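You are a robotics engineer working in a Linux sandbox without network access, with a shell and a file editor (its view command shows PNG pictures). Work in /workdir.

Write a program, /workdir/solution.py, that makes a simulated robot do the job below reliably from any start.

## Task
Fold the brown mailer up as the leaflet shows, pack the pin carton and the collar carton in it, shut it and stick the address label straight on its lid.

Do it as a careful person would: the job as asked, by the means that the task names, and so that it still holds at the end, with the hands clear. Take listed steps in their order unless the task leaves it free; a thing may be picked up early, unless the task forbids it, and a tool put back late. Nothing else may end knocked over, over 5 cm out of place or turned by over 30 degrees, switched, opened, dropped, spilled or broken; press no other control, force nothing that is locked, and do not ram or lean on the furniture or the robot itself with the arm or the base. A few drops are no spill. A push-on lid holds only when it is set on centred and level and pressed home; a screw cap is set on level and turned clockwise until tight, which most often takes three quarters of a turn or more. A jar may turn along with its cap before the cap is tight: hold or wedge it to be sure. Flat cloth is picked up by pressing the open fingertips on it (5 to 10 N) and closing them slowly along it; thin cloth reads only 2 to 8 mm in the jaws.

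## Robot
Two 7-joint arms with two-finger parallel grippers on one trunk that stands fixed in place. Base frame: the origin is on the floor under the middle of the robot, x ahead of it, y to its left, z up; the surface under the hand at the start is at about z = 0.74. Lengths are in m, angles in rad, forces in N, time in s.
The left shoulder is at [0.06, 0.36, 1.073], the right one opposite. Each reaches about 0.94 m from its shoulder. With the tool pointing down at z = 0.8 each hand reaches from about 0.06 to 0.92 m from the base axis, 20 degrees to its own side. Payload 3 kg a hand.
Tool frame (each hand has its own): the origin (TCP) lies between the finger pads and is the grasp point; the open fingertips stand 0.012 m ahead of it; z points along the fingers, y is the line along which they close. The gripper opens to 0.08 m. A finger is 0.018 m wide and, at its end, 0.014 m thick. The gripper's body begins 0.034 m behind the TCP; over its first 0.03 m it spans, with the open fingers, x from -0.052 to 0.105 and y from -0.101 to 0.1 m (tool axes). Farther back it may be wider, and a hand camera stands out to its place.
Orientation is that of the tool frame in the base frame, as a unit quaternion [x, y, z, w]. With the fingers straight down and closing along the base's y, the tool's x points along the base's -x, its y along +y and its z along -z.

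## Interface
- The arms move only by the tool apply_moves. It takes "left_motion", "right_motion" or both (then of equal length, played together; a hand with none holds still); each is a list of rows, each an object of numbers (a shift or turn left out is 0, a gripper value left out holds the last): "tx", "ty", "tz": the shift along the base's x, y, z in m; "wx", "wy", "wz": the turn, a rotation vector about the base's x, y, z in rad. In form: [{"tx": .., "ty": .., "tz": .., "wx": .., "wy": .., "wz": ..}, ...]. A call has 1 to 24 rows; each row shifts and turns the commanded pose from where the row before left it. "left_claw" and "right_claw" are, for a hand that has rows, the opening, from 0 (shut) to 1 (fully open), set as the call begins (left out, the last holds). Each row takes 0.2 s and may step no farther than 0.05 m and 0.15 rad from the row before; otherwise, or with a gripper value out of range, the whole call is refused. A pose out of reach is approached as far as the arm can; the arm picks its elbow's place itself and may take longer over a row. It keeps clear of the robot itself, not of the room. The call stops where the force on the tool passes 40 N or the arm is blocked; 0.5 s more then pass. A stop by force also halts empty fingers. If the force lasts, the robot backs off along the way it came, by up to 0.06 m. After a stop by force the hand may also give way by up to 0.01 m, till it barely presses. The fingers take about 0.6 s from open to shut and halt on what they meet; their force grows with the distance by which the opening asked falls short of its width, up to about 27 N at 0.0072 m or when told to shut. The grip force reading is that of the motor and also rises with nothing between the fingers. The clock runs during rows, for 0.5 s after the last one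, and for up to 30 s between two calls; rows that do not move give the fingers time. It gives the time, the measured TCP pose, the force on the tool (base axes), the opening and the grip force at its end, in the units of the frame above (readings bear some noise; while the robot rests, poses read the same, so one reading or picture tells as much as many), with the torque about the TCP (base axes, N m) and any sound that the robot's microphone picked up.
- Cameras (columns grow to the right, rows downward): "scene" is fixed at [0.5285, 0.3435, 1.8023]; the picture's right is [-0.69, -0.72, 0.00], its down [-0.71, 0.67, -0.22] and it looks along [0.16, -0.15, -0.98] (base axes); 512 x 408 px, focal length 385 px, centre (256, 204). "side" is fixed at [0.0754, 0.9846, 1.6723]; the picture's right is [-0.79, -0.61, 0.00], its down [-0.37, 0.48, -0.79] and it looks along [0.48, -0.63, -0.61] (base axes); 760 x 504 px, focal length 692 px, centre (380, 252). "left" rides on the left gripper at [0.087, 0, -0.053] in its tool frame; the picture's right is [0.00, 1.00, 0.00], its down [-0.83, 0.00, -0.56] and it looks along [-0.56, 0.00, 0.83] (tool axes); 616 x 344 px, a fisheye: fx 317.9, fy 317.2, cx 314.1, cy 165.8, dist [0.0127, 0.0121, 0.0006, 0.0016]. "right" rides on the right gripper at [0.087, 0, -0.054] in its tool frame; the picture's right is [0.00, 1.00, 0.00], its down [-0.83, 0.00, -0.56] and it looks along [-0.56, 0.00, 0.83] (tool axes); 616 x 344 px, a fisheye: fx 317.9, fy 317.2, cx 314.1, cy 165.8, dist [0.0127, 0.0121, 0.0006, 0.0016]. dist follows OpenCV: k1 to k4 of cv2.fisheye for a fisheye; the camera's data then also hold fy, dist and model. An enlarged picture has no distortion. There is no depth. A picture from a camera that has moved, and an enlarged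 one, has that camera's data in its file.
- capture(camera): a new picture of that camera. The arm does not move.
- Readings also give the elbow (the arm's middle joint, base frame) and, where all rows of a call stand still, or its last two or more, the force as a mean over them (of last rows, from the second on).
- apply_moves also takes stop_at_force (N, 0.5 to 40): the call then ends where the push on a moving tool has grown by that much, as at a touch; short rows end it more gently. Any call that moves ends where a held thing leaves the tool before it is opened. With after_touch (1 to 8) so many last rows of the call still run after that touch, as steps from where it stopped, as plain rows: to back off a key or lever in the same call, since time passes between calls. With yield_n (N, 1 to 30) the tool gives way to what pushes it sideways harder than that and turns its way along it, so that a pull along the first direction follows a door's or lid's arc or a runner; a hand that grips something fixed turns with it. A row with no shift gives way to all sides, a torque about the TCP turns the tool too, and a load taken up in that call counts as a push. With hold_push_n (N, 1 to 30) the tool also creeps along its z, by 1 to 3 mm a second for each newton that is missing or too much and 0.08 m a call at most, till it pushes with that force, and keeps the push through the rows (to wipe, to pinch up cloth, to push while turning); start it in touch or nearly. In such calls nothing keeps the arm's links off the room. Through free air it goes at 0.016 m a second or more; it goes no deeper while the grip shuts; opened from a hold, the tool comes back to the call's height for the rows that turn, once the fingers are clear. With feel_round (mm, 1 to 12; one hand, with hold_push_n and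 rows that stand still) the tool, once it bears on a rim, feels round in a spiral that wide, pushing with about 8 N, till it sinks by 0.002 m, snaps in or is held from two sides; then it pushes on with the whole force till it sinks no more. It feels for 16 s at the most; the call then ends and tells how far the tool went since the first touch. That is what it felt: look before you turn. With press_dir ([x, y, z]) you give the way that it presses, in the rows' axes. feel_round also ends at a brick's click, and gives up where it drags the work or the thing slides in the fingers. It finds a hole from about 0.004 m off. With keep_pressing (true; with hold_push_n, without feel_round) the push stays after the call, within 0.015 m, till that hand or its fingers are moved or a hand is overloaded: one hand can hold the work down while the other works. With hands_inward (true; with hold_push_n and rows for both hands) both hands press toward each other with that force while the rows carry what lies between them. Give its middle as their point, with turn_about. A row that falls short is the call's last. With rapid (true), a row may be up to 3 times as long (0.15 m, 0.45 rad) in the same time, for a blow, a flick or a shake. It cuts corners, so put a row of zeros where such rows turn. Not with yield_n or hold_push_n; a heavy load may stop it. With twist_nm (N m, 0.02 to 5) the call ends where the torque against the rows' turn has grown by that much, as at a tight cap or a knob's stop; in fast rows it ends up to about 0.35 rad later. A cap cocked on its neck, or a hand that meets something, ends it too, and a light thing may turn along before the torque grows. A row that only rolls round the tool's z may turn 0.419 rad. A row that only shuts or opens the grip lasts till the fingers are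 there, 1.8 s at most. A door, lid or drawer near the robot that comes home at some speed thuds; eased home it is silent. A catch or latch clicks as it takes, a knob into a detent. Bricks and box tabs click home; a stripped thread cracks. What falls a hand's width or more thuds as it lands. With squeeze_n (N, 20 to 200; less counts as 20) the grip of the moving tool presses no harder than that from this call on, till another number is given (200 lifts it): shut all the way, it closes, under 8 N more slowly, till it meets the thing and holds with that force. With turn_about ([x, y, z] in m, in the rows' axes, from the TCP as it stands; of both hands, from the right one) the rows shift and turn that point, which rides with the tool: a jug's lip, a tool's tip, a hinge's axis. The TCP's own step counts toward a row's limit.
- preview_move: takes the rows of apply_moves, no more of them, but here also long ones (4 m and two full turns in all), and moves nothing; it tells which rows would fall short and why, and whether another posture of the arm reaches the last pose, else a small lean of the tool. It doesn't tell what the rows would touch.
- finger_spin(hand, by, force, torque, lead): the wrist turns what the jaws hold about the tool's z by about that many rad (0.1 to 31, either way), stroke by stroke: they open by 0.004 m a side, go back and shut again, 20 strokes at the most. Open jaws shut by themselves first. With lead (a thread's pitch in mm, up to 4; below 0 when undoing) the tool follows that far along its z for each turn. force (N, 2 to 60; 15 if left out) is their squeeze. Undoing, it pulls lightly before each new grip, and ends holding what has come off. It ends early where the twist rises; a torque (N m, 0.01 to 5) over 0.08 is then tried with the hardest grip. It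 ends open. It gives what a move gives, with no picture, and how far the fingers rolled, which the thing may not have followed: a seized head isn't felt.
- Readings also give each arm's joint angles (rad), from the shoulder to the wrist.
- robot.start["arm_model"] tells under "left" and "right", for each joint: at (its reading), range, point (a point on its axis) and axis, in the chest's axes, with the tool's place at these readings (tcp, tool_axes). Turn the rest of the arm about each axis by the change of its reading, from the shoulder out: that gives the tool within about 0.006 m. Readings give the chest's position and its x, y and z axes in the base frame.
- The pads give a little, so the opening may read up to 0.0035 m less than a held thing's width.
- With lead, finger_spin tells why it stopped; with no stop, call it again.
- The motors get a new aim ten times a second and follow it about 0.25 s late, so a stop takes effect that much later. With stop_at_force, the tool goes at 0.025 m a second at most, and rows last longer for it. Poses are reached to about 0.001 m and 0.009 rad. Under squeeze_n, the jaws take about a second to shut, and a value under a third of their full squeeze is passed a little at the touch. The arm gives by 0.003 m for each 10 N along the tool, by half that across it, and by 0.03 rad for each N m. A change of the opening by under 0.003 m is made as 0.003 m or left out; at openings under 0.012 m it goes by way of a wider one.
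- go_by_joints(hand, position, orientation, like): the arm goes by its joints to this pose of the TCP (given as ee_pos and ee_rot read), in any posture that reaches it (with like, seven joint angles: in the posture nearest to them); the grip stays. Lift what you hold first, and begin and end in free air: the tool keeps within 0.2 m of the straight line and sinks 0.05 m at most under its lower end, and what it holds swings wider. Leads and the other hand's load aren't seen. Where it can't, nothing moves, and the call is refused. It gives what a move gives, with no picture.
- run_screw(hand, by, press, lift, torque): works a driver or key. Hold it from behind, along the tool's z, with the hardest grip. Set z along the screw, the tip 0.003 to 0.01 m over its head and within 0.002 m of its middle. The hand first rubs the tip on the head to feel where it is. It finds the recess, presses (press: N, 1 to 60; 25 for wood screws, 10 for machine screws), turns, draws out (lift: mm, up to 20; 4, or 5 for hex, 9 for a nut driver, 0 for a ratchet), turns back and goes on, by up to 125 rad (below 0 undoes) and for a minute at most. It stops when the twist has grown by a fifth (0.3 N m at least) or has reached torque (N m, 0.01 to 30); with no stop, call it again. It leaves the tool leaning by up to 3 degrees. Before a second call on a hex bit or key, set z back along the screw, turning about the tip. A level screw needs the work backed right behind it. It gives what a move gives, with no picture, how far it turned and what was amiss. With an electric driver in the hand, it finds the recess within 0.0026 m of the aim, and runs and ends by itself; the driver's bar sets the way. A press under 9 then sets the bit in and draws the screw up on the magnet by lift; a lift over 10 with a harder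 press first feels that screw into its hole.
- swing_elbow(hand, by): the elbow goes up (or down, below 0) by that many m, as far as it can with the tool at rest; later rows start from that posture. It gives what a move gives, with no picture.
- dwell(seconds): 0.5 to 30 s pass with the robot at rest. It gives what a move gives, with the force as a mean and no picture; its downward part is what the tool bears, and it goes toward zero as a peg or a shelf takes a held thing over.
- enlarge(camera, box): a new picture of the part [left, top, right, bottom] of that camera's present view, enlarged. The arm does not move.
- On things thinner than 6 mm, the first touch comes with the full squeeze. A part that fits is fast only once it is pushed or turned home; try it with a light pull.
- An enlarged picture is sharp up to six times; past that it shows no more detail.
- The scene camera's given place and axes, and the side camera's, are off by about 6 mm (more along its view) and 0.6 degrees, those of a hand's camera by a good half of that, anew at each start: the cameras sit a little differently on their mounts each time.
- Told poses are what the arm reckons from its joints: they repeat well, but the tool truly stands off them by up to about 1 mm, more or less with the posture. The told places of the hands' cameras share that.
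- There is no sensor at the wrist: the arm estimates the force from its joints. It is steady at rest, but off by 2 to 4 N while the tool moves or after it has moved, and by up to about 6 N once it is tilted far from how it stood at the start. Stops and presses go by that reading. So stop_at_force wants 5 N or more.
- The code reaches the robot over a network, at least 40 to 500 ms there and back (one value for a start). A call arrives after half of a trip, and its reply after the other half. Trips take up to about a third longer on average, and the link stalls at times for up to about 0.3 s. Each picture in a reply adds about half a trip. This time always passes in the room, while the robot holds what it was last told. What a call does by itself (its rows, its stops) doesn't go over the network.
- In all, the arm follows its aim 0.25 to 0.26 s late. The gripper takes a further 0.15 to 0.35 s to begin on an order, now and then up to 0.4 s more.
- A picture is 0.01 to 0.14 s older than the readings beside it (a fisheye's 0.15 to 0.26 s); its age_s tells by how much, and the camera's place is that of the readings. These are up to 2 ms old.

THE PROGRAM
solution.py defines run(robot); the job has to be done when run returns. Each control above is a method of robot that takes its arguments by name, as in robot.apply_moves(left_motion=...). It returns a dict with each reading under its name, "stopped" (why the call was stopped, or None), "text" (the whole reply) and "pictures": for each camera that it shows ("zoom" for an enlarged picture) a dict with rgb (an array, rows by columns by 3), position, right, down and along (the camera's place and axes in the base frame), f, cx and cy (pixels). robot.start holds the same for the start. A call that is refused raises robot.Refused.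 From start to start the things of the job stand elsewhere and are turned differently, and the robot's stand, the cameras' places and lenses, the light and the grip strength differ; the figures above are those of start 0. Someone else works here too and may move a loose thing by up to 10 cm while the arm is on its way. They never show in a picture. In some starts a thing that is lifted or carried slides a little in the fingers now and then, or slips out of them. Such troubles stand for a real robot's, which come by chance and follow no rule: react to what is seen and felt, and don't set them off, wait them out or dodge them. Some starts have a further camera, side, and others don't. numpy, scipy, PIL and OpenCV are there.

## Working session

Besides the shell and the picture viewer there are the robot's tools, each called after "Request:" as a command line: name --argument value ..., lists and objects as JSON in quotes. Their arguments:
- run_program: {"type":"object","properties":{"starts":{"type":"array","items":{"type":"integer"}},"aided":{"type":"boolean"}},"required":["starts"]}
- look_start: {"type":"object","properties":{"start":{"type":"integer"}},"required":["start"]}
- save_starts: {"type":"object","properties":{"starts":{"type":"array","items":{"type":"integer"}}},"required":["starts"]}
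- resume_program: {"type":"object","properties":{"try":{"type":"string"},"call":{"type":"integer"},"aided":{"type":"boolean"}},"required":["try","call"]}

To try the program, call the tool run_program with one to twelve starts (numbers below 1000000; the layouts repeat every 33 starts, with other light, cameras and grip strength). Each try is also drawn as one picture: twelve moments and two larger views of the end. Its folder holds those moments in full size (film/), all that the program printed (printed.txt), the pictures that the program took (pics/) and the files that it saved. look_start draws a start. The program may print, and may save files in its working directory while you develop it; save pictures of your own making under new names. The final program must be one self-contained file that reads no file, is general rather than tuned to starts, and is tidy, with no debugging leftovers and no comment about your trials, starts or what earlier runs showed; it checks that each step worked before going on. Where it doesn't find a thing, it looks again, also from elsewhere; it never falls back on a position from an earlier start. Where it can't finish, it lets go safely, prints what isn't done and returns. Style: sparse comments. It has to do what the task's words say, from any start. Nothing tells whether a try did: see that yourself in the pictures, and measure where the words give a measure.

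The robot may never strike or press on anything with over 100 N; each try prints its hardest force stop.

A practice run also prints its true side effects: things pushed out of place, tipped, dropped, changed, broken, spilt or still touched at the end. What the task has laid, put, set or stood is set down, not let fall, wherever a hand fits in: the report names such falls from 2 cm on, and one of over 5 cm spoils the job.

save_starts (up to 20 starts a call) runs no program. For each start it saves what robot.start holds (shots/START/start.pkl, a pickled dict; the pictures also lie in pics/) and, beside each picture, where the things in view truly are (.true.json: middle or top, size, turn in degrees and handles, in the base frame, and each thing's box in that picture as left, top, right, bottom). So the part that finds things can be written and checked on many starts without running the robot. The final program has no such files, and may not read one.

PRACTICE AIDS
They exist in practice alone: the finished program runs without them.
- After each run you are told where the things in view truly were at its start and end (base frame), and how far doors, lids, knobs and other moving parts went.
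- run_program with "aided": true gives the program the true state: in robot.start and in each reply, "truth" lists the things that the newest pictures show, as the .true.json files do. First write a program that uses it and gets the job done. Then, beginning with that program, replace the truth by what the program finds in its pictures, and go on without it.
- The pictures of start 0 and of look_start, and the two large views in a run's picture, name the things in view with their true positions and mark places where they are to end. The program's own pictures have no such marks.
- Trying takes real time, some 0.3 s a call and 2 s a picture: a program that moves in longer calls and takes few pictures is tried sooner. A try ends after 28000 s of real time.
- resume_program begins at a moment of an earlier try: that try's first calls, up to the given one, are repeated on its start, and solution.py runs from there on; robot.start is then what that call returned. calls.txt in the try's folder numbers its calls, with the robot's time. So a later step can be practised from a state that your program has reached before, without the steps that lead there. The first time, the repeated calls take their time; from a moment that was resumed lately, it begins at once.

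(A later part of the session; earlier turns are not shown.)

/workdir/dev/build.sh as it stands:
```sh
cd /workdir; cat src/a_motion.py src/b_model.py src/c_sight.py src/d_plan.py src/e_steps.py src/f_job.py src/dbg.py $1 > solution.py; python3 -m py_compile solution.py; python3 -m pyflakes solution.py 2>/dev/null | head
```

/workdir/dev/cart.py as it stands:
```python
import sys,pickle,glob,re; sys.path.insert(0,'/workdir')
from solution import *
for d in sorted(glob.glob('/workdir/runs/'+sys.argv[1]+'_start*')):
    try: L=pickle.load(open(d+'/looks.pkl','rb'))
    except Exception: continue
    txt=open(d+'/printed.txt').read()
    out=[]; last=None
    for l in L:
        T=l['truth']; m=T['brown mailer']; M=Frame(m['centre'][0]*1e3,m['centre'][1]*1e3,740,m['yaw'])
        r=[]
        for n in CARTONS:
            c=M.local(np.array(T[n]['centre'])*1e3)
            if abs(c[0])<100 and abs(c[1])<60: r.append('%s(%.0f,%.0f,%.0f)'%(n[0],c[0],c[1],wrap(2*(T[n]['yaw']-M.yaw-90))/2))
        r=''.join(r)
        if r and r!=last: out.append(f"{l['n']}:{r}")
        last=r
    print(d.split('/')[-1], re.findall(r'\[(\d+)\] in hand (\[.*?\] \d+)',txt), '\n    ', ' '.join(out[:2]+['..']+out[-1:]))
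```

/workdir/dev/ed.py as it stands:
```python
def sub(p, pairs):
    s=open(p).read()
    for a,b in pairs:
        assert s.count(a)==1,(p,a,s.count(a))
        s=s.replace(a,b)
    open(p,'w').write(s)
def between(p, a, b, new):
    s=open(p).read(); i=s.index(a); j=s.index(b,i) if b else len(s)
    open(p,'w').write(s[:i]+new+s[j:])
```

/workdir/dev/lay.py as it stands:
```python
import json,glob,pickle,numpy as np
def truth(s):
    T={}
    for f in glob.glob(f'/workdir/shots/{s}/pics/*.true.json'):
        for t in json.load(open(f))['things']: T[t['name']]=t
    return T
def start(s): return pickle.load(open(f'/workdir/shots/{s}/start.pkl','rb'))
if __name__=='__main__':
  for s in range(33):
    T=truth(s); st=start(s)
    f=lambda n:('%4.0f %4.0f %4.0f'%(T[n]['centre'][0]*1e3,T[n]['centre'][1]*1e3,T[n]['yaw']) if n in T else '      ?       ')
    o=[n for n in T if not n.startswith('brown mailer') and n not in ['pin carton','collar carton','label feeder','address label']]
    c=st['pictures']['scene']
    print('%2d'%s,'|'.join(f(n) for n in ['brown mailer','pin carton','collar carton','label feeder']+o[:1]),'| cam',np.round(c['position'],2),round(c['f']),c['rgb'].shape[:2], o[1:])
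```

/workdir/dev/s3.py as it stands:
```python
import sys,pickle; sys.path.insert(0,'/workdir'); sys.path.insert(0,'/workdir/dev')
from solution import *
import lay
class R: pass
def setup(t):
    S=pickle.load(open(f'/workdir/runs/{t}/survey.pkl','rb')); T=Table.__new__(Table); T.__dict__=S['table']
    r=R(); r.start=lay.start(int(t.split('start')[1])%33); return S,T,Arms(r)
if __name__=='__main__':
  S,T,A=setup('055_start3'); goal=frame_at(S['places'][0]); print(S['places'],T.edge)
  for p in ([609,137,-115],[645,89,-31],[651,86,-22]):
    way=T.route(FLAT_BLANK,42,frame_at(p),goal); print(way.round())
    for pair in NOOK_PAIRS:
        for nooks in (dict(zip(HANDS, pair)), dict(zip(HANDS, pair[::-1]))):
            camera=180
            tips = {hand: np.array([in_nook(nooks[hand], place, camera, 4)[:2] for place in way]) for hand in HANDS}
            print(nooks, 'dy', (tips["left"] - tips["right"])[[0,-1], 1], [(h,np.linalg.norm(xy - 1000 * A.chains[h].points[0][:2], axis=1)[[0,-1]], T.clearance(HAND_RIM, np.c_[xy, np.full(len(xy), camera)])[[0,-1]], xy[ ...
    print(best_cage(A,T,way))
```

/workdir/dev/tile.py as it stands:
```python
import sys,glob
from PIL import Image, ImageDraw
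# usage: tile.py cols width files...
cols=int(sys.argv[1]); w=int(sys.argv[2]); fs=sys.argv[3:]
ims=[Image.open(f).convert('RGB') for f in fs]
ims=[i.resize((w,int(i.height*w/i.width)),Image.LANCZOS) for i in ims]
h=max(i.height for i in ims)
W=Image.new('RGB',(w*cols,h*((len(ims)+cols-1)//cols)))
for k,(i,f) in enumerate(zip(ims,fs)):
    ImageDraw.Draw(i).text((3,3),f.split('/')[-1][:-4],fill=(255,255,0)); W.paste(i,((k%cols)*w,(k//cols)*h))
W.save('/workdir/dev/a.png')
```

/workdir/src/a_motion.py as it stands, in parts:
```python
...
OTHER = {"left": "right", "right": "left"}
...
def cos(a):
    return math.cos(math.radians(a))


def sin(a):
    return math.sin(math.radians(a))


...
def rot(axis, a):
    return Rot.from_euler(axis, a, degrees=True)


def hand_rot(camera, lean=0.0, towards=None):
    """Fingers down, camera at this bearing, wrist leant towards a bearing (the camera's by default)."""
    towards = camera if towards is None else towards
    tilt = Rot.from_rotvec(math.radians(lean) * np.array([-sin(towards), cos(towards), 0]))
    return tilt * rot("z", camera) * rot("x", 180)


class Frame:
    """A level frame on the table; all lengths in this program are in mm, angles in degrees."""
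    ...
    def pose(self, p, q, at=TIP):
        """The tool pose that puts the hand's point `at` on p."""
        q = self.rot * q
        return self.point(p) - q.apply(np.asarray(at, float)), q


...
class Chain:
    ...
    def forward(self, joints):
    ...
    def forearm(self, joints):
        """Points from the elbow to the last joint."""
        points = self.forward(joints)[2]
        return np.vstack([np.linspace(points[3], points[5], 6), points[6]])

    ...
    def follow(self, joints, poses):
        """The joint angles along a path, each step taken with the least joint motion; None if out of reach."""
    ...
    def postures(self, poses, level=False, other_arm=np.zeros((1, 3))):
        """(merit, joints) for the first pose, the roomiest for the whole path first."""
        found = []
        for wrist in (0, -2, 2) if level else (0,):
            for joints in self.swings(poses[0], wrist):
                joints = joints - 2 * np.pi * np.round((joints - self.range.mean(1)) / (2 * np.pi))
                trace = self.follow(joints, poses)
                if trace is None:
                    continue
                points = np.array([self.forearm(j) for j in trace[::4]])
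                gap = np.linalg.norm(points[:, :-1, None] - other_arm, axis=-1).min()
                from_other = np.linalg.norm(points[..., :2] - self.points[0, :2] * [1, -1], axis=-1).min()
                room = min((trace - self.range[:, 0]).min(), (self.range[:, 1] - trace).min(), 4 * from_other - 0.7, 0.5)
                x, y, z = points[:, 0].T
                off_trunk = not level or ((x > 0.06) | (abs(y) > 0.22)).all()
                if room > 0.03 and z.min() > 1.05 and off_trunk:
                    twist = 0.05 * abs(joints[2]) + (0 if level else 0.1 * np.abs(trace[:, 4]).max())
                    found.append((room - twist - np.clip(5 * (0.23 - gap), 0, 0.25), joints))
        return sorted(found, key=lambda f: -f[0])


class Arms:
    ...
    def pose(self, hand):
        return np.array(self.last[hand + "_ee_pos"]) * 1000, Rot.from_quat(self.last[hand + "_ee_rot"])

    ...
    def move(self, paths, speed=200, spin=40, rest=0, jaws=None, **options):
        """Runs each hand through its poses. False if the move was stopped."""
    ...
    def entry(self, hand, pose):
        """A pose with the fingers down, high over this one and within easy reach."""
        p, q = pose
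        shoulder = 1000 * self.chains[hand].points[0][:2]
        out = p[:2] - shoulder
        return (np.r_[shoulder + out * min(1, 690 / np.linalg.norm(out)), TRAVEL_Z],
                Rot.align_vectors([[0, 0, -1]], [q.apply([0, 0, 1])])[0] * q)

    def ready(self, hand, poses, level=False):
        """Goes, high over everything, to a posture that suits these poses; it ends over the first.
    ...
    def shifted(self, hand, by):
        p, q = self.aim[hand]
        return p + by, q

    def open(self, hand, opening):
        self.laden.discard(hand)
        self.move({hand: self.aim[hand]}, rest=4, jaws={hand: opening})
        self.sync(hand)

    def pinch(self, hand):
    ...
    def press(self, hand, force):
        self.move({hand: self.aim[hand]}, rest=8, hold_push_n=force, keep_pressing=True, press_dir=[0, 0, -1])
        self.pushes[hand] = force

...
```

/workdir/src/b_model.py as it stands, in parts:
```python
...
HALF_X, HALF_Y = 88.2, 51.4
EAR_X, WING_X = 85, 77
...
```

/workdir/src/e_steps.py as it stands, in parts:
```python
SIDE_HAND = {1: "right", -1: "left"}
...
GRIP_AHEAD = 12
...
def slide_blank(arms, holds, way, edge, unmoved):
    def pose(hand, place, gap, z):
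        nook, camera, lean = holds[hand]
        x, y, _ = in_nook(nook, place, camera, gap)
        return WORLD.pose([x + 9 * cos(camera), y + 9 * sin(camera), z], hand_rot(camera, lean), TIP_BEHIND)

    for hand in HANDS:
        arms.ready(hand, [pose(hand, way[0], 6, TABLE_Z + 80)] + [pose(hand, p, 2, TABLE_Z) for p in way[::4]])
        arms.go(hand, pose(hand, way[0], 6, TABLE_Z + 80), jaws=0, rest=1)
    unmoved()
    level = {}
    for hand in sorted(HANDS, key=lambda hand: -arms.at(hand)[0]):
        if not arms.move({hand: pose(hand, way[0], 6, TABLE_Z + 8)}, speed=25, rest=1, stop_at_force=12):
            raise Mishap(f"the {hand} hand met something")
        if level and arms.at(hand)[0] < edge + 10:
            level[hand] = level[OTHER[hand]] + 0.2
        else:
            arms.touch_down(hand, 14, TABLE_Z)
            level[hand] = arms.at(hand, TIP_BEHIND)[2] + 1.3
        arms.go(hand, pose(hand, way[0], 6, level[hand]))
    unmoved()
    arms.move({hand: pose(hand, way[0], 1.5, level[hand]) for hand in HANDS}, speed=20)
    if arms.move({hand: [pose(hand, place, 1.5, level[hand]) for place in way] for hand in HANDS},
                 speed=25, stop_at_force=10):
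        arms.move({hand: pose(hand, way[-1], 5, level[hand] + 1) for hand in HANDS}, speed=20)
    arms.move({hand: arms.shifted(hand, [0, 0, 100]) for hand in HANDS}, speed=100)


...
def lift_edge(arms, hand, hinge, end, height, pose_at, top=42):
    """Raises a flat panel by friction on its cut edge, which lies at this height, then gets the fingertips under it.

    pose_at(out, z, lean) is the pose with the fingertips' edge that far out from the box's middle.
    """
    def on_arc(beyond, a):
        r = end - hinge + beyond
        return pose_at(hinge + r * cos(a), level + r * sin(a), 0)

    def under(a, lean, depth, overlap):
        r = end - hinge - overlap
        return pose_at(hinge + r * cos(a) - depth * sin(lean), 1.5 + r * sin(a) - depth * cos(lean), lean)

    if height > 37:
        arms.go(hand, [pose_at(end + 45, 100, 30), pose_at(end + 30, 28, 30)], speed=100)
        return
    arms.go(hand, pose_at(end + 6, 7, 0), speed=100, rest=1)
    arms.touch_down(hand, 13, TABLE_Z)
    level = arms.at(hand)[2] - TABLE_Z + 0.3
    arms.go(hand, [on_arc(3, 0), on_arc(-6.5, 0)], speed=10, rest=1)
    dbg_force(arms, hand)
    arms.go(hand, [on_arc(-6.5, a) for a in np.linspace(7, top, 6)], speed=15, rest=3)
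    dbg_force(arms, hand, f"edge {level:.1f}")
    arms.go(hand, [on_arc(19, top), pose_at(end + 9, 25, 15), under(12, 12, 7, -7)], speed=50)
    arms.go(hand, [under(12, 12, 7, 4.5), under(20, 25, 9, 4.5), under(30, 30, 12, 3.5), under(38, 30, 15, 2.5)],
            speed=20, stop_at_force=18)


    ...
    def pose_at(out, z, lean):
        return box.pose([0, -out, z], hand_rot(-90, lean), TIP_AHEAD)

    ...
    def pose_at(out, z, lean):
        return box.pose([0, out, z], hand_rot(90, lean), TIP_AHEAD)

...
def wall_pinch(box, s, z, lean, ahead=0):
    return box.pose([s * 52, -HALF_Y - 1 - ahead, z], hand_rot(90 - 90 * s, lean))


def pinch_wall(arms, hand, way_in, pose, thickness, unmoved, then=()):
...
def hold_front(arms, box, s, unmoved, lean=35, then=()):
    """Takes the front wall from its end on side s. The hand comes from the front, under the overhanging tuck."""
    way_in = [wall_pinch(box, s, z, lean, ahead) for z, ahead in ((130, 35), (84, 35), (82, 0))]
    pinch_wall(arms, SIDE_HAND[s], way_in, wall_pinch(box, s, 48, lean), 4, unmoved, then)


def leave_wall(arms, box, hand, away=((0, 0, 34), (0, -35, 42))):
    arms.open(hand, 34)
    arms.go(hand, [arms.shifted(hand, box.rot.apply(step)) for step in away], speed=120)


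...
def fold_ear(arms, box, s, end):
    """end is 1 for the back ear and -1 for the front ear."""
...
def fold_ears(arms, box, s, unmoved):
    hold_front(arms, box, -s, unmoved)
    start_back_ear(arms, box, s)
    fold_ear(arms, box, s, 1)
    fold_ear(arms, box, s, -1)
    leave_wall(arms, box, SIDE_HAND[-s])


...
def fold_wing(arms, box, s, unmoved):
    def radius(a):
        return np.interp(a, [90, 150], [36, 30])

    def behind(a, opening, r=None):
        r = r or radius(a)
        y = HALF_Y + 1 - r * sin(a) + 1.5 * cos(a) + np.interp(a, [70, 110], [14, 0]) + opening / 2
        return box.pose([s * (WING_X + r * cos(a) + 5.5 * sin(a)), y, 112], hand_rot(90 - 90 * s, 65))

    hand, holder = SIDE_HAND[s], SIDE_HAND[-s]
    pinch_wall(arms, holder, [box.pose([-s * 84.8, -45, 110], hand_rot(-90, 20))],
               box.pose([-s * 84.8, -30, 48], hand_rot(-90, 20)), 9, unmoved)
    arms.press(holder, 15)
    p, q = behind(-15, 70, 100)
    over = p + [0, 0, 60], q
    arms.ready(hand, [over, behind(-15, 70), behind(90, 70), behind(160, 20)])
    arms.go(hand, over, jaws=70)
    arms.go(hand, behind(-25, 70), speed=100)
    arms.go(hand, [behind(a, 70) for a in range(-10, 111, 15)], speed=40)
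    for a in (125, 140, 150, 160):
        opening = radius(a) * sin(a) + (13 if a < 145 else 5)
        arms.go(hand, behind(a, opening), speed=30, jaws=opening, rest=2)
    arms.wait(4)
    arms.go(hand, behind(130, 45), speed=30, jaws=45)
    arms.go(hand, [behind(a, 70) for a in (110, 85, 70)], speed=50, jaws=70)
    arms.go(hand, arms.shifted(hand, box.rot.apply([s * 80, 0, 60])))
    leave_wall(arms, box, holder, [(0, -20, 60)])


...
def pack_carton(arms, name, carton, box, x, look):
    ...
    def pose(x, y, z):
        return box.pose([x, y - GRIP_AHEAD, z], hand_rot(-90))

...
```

```bash
cd /workdir; sed 's/lid=[0-9]* rbe.*\(riw=[0-9]*\)/\1/' runs/064_start7/printed.txt | cut -c1-210 | head -40; python3 dev/tile.py 3 600 runs/064_start7/before.png runs/064_start7/left.png runs/064_start7/right.png
```

```text
[1] survey t=700 blank [561.   5. -90.] err [-0.4  1.8  0.2] cartons [([-139.3, -298.2,   51.8]), ([ 138.1, -190.6,  -55.8])] edge 452.0 places [([630.,  60.]), ([560.,   0.])] room 61 25
[3] pinch_wall left L e[-1 -0 0] F[-2 1 -2] w38 R e[0 0 0] F[-0 -1 -0] w64 M [2 0 1] -0 t0 bw=76 fw=88 lbe=85 lfe=83 riw=14 row=45 tf=21
[4] hold_front left L e[0 0 0] F[-2 1 -3] w38 R e[0 0 0] F[-0 -1 -0] w64 M [2 0 1] -0 t0 bw=76 fw=88 lbe=85 lfe=83 riw=14 row=45 tf=21
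[7] pinch_wall left L e[0 0 0] F[-2 1 -3] w3 R e[0 0 0] F[-0 -1 -0] w64 M [2 -1 2] -0 t0 bw=76 fw=90 lbe=85 lfe=83 riw=14 row=45 tf=21
[8] roll_side left L e[0 1 -0] F[-2 -1 20] w3 R e[-0 -0 0] F[-0 -1 -0] w64 M [2 -1 2] -0 t0 bw=76 fw=91 lbe=85 lfe=83 riw=14 row=45 tf=21
[10] square_back right L e[0 1 -0] F[-2 -1 20] w3 R e[-1 0 -1] F[-0 -1 1] w80 M [2 -1 2] -0 t0 bw=76 fw=90 lbe=85 lfe=83 riw=14 row=45 tf=21
[11] square_back right L e[0 0 -0] F[-3 -2 20] w3 R e[-1 -0 -1] F[1 1 0] w80 M [2 -1 2] -0 t0 bw=88 fw=90 lbe=85 lfe=83 riw=14 row=45 tf=22
[12] square_back right L e[0 1 -0] F[-2 -1 19] w3 R e[-0 -1 -1] F[0 -1 -1] w80 M [2 -1 2] -0 t0 bw=85 fw=90 lbe=85 lfe=83 riw=14 row=45 tf=21
[13] square_back right L e[0 1 -0] F[-2 -1 19] w3 R e[-0 -0 -0] F[0 -1 -1] w80 M [2 -1 2] -0 t0 bw=85 fw=90 lbe=85 lfe=83 riw=14 row=45 tf=21
[14] roll_side right L e[0 1 -0] F[-3 -1 20] w3 R e[-0 -1 -0] F[0 -0 -1] w80 M [2 -1 2] -0 t0 bw=85 fw=90 lbe=85 lfe=83 riw=14 row=45 tf=21
[16] roll_side right L e[0 1 -1] F[-2 -1 20] w3 R e[0 1 1] F[-1 -1 0] w80 M [2 -1 2] -0 t0 bw=85 fw=90 lbe=85 lfe=83 riw=14 row=45 tf=21
[17] roll_side right L e[0 1 -1] F[-1 -1 19] w3 R e[0 1 0] F[2 -0 -0] w80 M [2 -1 2] -0 t0 bw=85 fw=90 lbe=85 lfe=83 riw=20 row=85 rwt=5 tf=21
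[18] roll_side right L e[0 1 -1] F[-2 -1 19] w3 R e[1 1 1] F[3 -1 1] w80 M [2 0 2] -0 t0 bw=85 fw=90 lbe=85 lfe=83 riw=30 row=90 rwt=61 tf=21
[23] leave_wall left L e[-0 -0 -9] F[-1 0 -3] w34 R e[0 1 1] F[1 -1 2] w80 M [2 0 1] -0 t0 bw=85 fw=90 lbe=85 lfe=83 riw=29 row=90 rwt=62 tf=21
[24] leave_wall left L e[0 -0 0] F[0 2 -3] w34 R e[1 1 1] F[1 -0 1] w80 M [2 0 1] -0 t0 bw=84 fw=89 lbe=85 lfe=83 riw=28 row=90 rwt=63 tf=21
[25] roll_side right L e[0 -0 0] F[0 2 -3] w34 R e[-0 2 1] F[0 -0 1] w53 M [2 0 1] -0 t0 bw=84 fw=88 lbe=85 lfe=83 riw=28 row=88 rwt=67 tf=21
[26] roll_side right L e[0 -0 0] F[0 2 -3] w34 R e[0 2 1] F[-0 -0 2] w53 M [2 0 1] -0 t0 bw=84 fw=88 lbe=85 lfe=83 riw=30 row=90 rwt=92 tf=21
[27] roll_side right L e[0 -0 0] F[0 2 -3] w34 R e[0 2 0] F[2 0 2] w41 M [6 0 1] -0 t0 bw=85 fw=88 lbe=85 lfe=83 riw=44 row=90 rwt=95 tf=21
[28] roll_side right L e[0 -0 0] F[0 2 -3] w34 R e[-1 2 0] F[-0 1 1] w25 M [2 0 1] -0 t0 bw=85 fw=88 lbe=85 lfe=83 riw=64 row=90 rwt=96 tf=21
[29] seat_tab right L e[0 -0 0] F[0 2 -3] w34 R e[0 2 0] F[1 -0 0] w21 M [2 -1 2] -0 t0 bw=85 fw=88 lbe=85 lfe=83 riw=73 row=89 rwt=91 tf=21
[30] seat_tab right L e[0 -0 0] F[0 2 -3] w34 R e[-0 2 1] F[-0 0 0] w17 M [3 0 2] -0 t1 bw=85 fw=88 lbe=85 lfe=83 riw=90 row=90 rwt=79 tf=21
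[31] seat_tab right L e[0 -0 0] F[0 2 -3] w34 R e[0 1 0] F[1 -0 -1] w9 M [-0 -1 2] -0 t0 bw=85 fw=88 lbe=85 lfe=83 riw=110 row=90 rwt=70 tf=21
[32] seat_tab right L e[0 -0 0] F[0 2 -3] w34 R e[0 1 0] F[0 -0 -1] w9 M [-0 -1 2] -0 t0 bw=85 fw=88 lbe=85 lfe=83 riw=110 row=90 rwt=70 tf=21
[33] roll_side right L e[0 -1 1] F[0 2 -3] w34 R e[0 1 8] F[5 -8 18] w9 M [-0 0 1] -0 t0 bw=85 fw=88 lbe=85 lfe=83 riw=106 row=90 rwt=74 tf=21
[34]   > ['seat_tab'] heard: click
[34] roll_side right L e[0 -1 0] F[0 2 -3] w34 R e[-1 3 9] F[2 -6 18] w9 M [-2 0 2] -0 t0 bw=87 fw=88 lbe=85 lfe=83 riw=96 row=90 rwt=85 tf=21
[35] seat_tab right L e[0 -1 0] F[0 2 -3] w34 R e[-2 3 7] F[1 -3 12] w40 M [-2 0 1] -0 t0 bw=88 fw=88 lbe=85 lfe=83 riw=89 row=90 rwt=90 tf=21
[36] seat_tab right L e[0 -0 0] F[0 2 -3] w34 R e[0 1 0] F[1 -0 -1] w40 M [-0 3 3] 2 t2 bw=88 fw=88 lbe=85 lfe=83 riw=89 row=90 rwt=90 tf=19
[37] end address label [383.  94.  75.] yaw -12.0 tilt 0
[37] end pin carton [-558.  120.   10.] yaw -92.0 tilt 0
[37] end collar carton [-564.  -16.    9.] yaw -92.0 tilt 0
[37] bw=88 fw=88 lbe=85 lfe=83 riw=89 row=90 rwt=90 tf=19
[37] end t=763
.
.
                                                                                                                                                                                                                  
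```

View /workdir/dev/a.png

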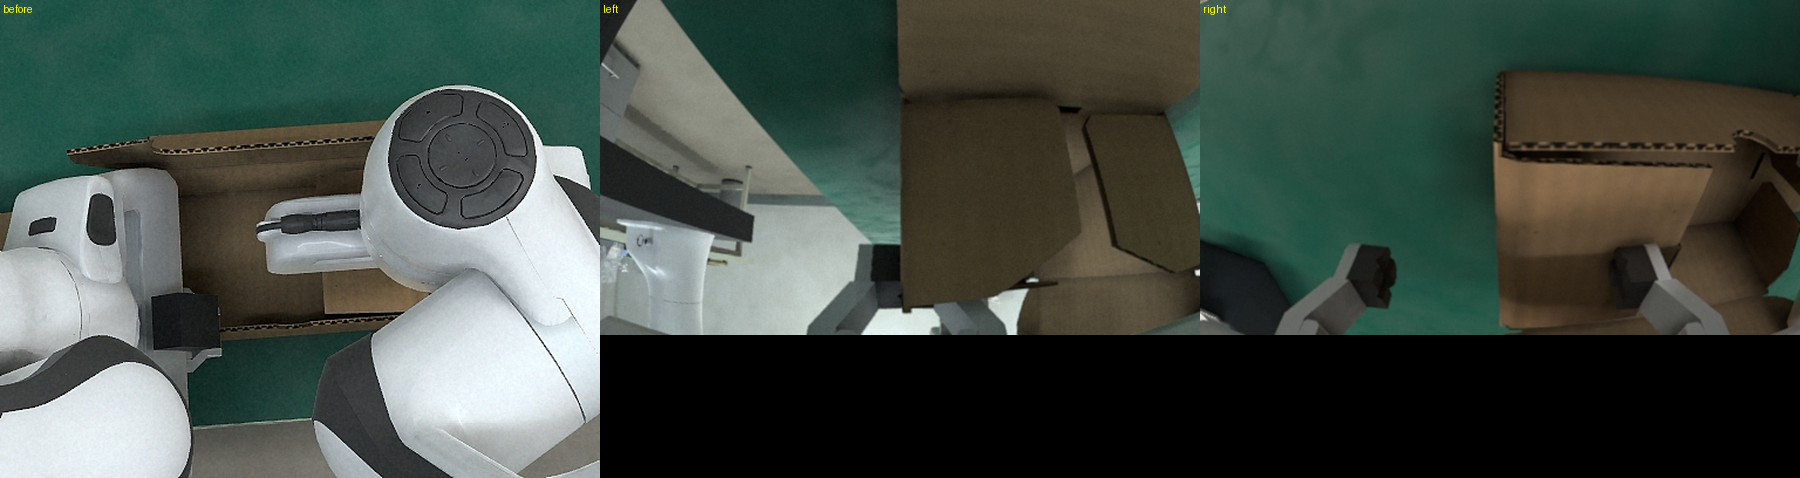

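```bash
cd /workdir; grep -n "fold_ear\|turn the ears\|look t" runs/063_start21/printed.txt | sed -n 5,16p | cut -c1-260; sed -n 226,238p runs/063_start21/calls.txt | cut -c1-200; ls runs/063_start21
```

```text
11:[177]   look t=417 at [528.  51. -90.] err [-1.1 -0.3  0.2] misfit [0] bw=78 fw=87 lbe=-11 lfe=-16 lid=3 rbe=-11 rfe=-16 tf=22
12:[209] turn the ears in
13:[217]   look t=517 at [526.  50. -90.] err [-1.2  0.2  0.1] misfit [0, 450, 206, 648] bw=77 fw=87 lbe=-11 lfe=-16 rbe=87 rfe=87 tf=22
14:[235]   > ['fold_ear'] left hand out of reach, approached as far as the arm can: row 14 (row 14: the arm would meet the other arm; short by 0.006 m and 0.0 rad)
15:[235] turn the ears in: the left hand was stopped
16:[239] turn the ears in
17:[247]   look t=597 at [525.  50. -90.] err [-0.4  0.1 -0.2] misfit [320, 784, 0, 665] bw=73 fw=87 lbe=78 lfe=-16 rbe=87 rfe=87 tf=22
18:[265]   > ['fold_ear'] left hand out of reach, approached as far as the arm can: row 14 (row 14: the arm would meet the other arm; short by 0.005 m and 0.0 rad)
19:[265] turn the ears in: the left hand was stopped
20:[269] turn the ears in
21:[277]   look t=678 at [523.  50. -90.] err [-1.   0.4 -0.2] misfit [321, 815, 0, 0] bw=70 fw=87 lbe=80 lfe=-16 rbe=87 rfe=87 tf=22
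22:[309] turn the ears in
226 548.9 s apply_moves
227 550.4 s apply_moves
228 552.8 s apply_moves
229 556.5 s dwell
230 559.7 s apply_moves
231 561.5 s apply_moves
232 567.1 s go_by_joints
233 569.1 s apply_moves
234 571.7 s apply_moves
235 576.1 s apply_moves
236 577.9 s apply_moves
237 579.9 s apply_moves
238 582.1 s apply_moves
calls.txt
film
film.png
looks.pkl
pics
printed.txt
room.png
solution.py
survey.pkl
```

```bash
cd /workdir; bash dev/build.sh; cat > dev/s7.py <<'EOF'
import sys; sys.path.insert(0,'/workdir/dev')
from s3 import *
S,T,A=setup('063_start21')
def links(c,j):
    tcp,tool,P,_=c.forward(j)
    pts=np.vstack([P[0],P[3],P[5],P[6],tcp-0.1*tool[:,2]])
    return np.vstack([np.linspace(a,b,8) for a,b in zip(pts,pts[1:])])
def test(bx,by,s):
    box=Frame(bx,by,740,-90); hand=SIDE_HAND[s]; holder=OTHER[hand]
    way=[wall_pinch(box,-s,z,35,a) for z,a in((130,35),(84,35),(82,0),(48,0))]
    way=[A.entry(holder,way[0])]+way; ch=A.chains[holder]; c=A.chains[hand]
    for m,j in ch.postures(way)[:6:2]:
      jh=ch.follow(j,way)[-1]; LH=links(ch,jh)
      out=f'{bx} {by} s{s} holder {m:.2f} elbow {(LH[8]*1000).round()} wrist {(LH[16]*1000).round()} {(LH[23]*1000).round()}'
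      for end in(1,):
        def behind(a):
            lean = np.interp(a, [25, 60, 90], [28, 22, 16]) if end > 0 else 0
            off = 1.5 + 7 * abs(sin(a)) + 9 * abs(cos(a))
            tip = [s * (EAR_X + 37 * cos(a) + off * sin(a)), end * (HALF_Y + 1 - 37 * sin(a) + off * cos(a)), 28 + 4 * end]
            return box.pose(tip, hand_rot(-90, lean), (0, s * 47, 12))
        def beside(a, out, y, z):
            p, q = behind(a)
            return p + box.rot.apply([s * out, y, z]), q
        first, peak = (25, 155) if end > 0 else (-35, 147)
        P=[beside(first, 30, -20, 100)] + [behind(a) for a in (first, 60, 100, peak)]; P=[A.entry(hand,P[0])]+P
        res=[]
        for m,j in c.postures(P,False,ch.forearm(jh))[:8]:
            je=c.follow(j,P)[-1]; L=links(c,je); D=np.linalg.norm(L[:24,None]-LH,axis=2); i,k=np.unravel_index(D.argmin(),D.shape)
            res.append(f'{m:.2f} elbow {(L[8]*1000).round()} w {(L[16]*1000).round()} {(L[23]*1000).round()} {D.min()*1000:.0f}@{i},{k} {np.round(je,1)}')
        out+=f'\n     '+'\n     '.join(res)
      print(out); break
for b in((526,50),(557,59)):
    for s in(-1,): test(*b,s)
EOF
python3 dev/s7.py; grep -h "meet the other" runs/0[56]*/printed.txt | cut -c1-200
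```

```text
526 50 s-1 holder 0.37 elbow [ 318. -362. 1273.] wrist [ 388. -113.  978.] [474. -66. 880.]
     0.20 elbow [ 118.   70. 1211.] w [419. 108. 962.] [520. 154. 880.] 197@15,21 [-1.5 -1.   2.1  2.3  1.6  0.6 -0.5]
     0.14 elbow [ 252.  250. 1313.] w [431. 216. 965.] [520. 154. 880.] 225@23,23 [ 0.6  0.5 -0.2  2.4 -0.4  0.   0.8]
     0.13 elbow [ 245.  237. 1312.] w [420. 202. 962.] [520. 154. 880.] 225@23,23 [ 0.7  0.5 -0.3  2.4 -0.1 -0.   0.6]
     0.11 elbow [ 245.  236. 1312.] w [419. 201. 962.] [520. 154. 880.] 225@23,23 [ 0.7  0.5 -0.3  2.4 -0.1 -0.   0.6]
     0.09 elbow [  74.   41. 1139.] w [418. 110. 962.] [520. 154. 880.] 199@15,21 [-1.4 -1.3  1.9  2.3  1.7  0.8 -0.5]
     0.09 elbow [ 262.  270. 1314.] w [448. 230. 970.] [520. 154. 880.] 225@23,23 [ 0.5  0.5 -0.2  2.4 -0.7  0.   1. ]
     0.07 elbow [ 176.  129. 1272.] w [416. 114. 961.] [520. 154. 880.] 202@18,31 [-1.8 -0.7  2.4  2.3  1.3  0.3 -0.5]
     0.05 elbow [ 312.  471. 1248.] w [487. 242. 981.] [520. 154. 880.] 225@23,23 [ 2.5 -0.8 -2.2  2.3 -1.6  0.7  1.5]
557 59 s-1 holder 0.42 elbow [ 332. -377. 1253.] wrist [ 419. -136.  956.] [505. -57. 880.]
     0.23 elbow [ 259.  243. 1304.] w [447. 203. 961.] [551. 163. 880.] 225@23,23 [ 0.6  0.5 -0.2  2.3 -0.   0.   0.5]
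     0.20 elbow [ 268.  262. 1305.] w [459. 222. 964.] [551. 163. 880.] 225@23,23 [ 0.5  0.5 -0.2  2.3 -0.4  0.   0.7]
     0.20 elbow [ 156.   85. 1220.] w [450. 117. 962.] [551. 163. 880.] 198@18,31 [-1.7 -0.9  2.2  2.2  1.5  0.5 -0.5]
     0.20 elbow [ 252.  227. 1301.] w [440. 185. 959.] [551. 163. 880.] 225@23,23 [ 0.7  0.5 -0.3  2.3  0.2  0.   0.3]
     0.16 elbow [ 246.  215. 1298.] w [438. 171. 958.] [551. 163. 880.] 224@22,23 [ 0.8  0.6 -0.3  2.3  0.4  0.1  0.1]
     0.16 elbow [ 278.  288. 1305.] w [476. 236. 969.] [551. 163. 880.] 225@23,23 [ 0.3  0.5 -0.   2.3 -0.7  0.1  1. ]
     0.13 elbow [ 241.  205. 1296.] w [437. 161. 958.] [551. 163. 880.] 221@21,23 [ 0.8  0.6 -0.3  2.3  0.6  0.1 -0. ]
     -0.01 elbow [ 289.  317. 1302.] w [490. 244. 973.] [551. 163. 880.] 225@23,23 [ 0.1  0.5  0.1  2.2 -1.   0.2  1.2]
[811]   > ['withdraw'] left hand out of reach, approached as far as the arm can: row 6 (row 6: the arm would meet the other arm; short by 0.007 m and 0.0 rad)
[813]   > ['withdraw'] left hand out of reach, approached as far as the arm can: row 1 (row 1: the arm would meet the other arm; short by 0.012 m and 0.0 rad)
[596]   > ['ready'] right hand out of reach, approached as far as the arm can: row 5 (row 5: the arm would meet the other arm; short by 0.012 m and 0.0 rad)
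[88]   > ['ready'] left hand out of reach, approached as far as the arm can: row 5 (row 5: the arm would meet the other arm; short by 0.016 m and 0.0 rad)
[246]   > ['fold_ear'] left hand out of reach, approached as far as the arm can: row 14 (row 14: the arm would meet the other arm; short by 0.006 m and 0.0 rad)
[345]   > ['fold_ear'] left hand out of reach, approached as far as the arm can: row 13 (row 13: the arm would meet the other arm; short by 0.007 m and 0.0 rad)
[375]   > ['fold_ear'] left hand out of reach, approached as far as the arm can: row 11 (row 11: the arm would meet the other arm; short by 0.005 m and 0.0 rad)
[377]   > ['withdraw'] left hand out of reach, approached as far as the arm can: row 1 (row 1: the arm would meet the other arm; short by 0.012 m and 0.0 rad)
[235]   > ['fold_ear'] left hand out of reach, approached as far as the arm can: row 14 (row 14: the arm would meet the other arm; short by 0.006 m and 0.0 rad)
[265]   > ['fold_ear'] left hand out of reach, approached as far as the arm can: row 14 (row 14: the arm would meet the other arm; short by 0.005 m and 0.0 rad)
```

```bash
cd /workdir; cat > dev/p.py <<'EOF'
import sys; sys.path.insert(0,'/workdir/dev')
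from ed import *
sub('src/a_motion.py', [
('np.clip(5 * (0.23 - gap), 0, 0.25)','np.clip(15 * (0.22 - gap), 0, 0.4)'),
('''        self.laden.discard(hand)
        self.move({hand: self.aim[hand]}, rest=4''','''        self.laden.discard(hand)
        if hand in self.pushes:  # the arm is sprung and would dip
            self.move({hand: self.shifted(hand, [0, 0, 0.35 * self.pushes[hand]])}, speed=40)
        self.move({hand: self.aim[hand]}, rest=4'''),
])
sub('src/e_steps.py', [
('''            speed=20, stop_at_force=18)''','''            speed=20)'''),
('''    hold_front(arms, box, -s, unmoved)
    arms.press(holder, 20)
    arms.ready(hand, [pose_at(230''','''    hold_front(arms, box, -s, unmoved)
    if box.folds.get(("outer", s), 90) < 8:  # raised in vain before: an ear that stands out blocks the wall
        for end in (1, -1):
            fold_ear(arms, box, s, end)
    arms.press(holder, 20)
    arms.ready(hand, [pose_at(230'''),
('''    pinch_wall(arms, holder, [box.pose([-s * 84.8, -45, 110], hand_rot(-90, 20))],
               box.pose([-s * 84.8, -30, 48], hand_rot(-90, 20)), 9, unmoved)
''','''    *way_in, pose = [box.pose([-s * 84.8, y, z], hand_rot(-90, 20)) for y, z in ((-60, 120), (-54, 73), (-36, 70), (-30, 48))]
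    pinch_wall(arms, holder, way_in, pose, 9, unmoved)
'''),
('''    leave_wall(arms, box, holder, [(0, -20, 60)])''','''    leave_wall(arms, box, holder, [(0, -6, 23), (0, -24, 28), (0, -30, 70)])'''),
('''        return box.pose([x, y - GRIP_AHEAD, z], hand_rot(-90))''','''        return box.pose([x, y - GRIP_AHEAD, z], hand_rot(-90, 3))'''),
])
EOF
python3 dev/p.py && bash dev/build.sh && python3 dev/s7.py | head -5; python3 dev/cart.py 063 | head -30
```

```text
526 50 s-1 holder 0.37 elbow [ 318. -362. 1273.] wrist [ 388. -113.  978.] [474. -66. 880.]
     0.23 elbow [ 118.   70. 1211.] w [419. 108. 962.] [520. 154. 880.] 197@15,21 [-1.5 -1.   2.1  2.3  1.6  0.6 -0.5]
     0.14 elbow [ 252.  250. 1313.] w [431. 216. 965.] [520. 154. 880.] 225@23,23 [ 0.6  0.5 -0.2  2.4 -0.4  0.   0.8]
     0.13 elbow [ 245.  237. 1312.] w [420. 202. 962.] [520. 154. 880.] 225@23,23 [ 0.7  0.5 -0.3  2.4 -0.1 -0.   0.6]
     0.11 elbow [ 245.  236. 1312.] w [419. 201. 962.] [520. 154. 880.] 225@23,23 [ 0.7  0.5 -0.3  2.4 -0.1 -0.   0.6]
063_start0 [] 
     591:p(-23,2,0) 622:p(-27,3,-1)c(28,2,0) .. 776:p(-27,2,-1)c(28,3,0)
063_start12 [] 
     ..
063_start14 [] 
     518:p(-25,2,0) 549:p(-28,3,-1)c(28,4,0) .. 646:p(-28,3,-2)c(28,5,0)
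063_start15 [] 
     441:p(-24,2,0) 472:p(-27,4,-1)c(28,2,0) .. 628:p(-28,3,-2)c(27,2,0)
063_start18 [] 
     549:p(-24,-2,0) 580:p(-27,6,0)c(29,-1,0) .. 735:p(-27,6,-1)c(29,-1,0)
063_start19 [] 
     502:p(-26,3,1) 540:p(-29,3,0)c(28,2,1) .. 694:p(-29,4,0)c(28,3,0)
063_start21 [] 
     510:p(-23,4,0) 541:p(-25,5,0)c(27,2,0) .. 695:p(-25,4,0)c(27,2,0)
063_start23 [] 
     426:p(-24,2,0) 457:p(-26,3,-1)c(28,3,0) .. 538:p(-26,2,-1)c(28,3,0)
063_start25 [] 
     441:p(-25,3,0) 472:p(-27,4,0)c(27,3,0) .. 627:p(-26,6,0)c(28,7,0)
063_start27 [] 
     473:p(-24,3,0) 504:p(-26,3,0)c(28,3,0) .. 658:p(-27,3,0)c(29,3,0)
063_start5 [] 
     548:p(-24,4,0) 586:p(-27,5,-1)c(28,4,-1) .. 741:p(-28,5,-1)c(27,3,-1)
063_start7 [] 
     ..
```

```bash
cd /workdir; sed -i 's/for j in trace\[::4\]/for j in trace[::-3]/' src/a_motion.py && bash dev/build.sh && python3 dev/s7.py | cut -c1-100 | head -12
```

```text
526 50 s-1 holder 0.37 elbow [ 318. -362. 1273.] wrist [ 388. -113.  978.] [474. -66. 880.]
     0.14 elbow [ 252.  250. 1313.] w [431. 216. 965.] [520. 154. 880.] 225@23,23 [ 0.6  0.5 -0.2  2
     0.13 elbow [ 245.  237. 1312.] w [420. 202. 962.] [520. 154. 880.] 225@23,23 [ 0.7  0.5 -0.3  2
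     0.11 elbow [ 245.  236. 1312.] w [419. 201. 962.] [520. 154. 880.] 225@23,23 [ 0.7  0.5 -0.3  2
     0.09 elbow [ 262.  270. 1314.] w [448. 230. 970.] [520. 154. 880.] 225@23,23 [ 0.5  0.5 -0.2  2
     0.05 elbow [ 312.  471. 1248.] w [487. 242. 981.] [520. 154. 880.] 225@23,23 [ 2.5 -0.8 -2.2  2
     -0.04 elbow [ 307.  431. 1275.] w [487. 242. 981.] [520. 154. 880.] 225@23,23 [ 2.6 -0.7 -2.3  
     -0.06 elbow [ 273.  298. 1312.] w [465. 238. 975.] [520. 154. 880.] 225@23,23 [ 0.3  0.5  0.   
     -0.07 elbow [ 118.   70. 1211.] w [419. 108. 962.] [520. 154. 880.] 197@15,21 [-1.5 -1.   2.1  
557 59 s-1 holder 0.42 elbow [ 332. -377. 1253.] wrist [ 419. -136.  956.] [505. -57. 880.]
     0.23 elbow [ 259.  243. 1304.] w [447. 203. 961.] [551. 163. 880.] 225@23,23 [ 0.6  0.5 -0.2  2
     0.20 elbow [ 268.  262. 1305.] w [459. 222. 964.] [551. 163. 880.] 225@23,23 [ 0.5  0.5 -0.2  2
```

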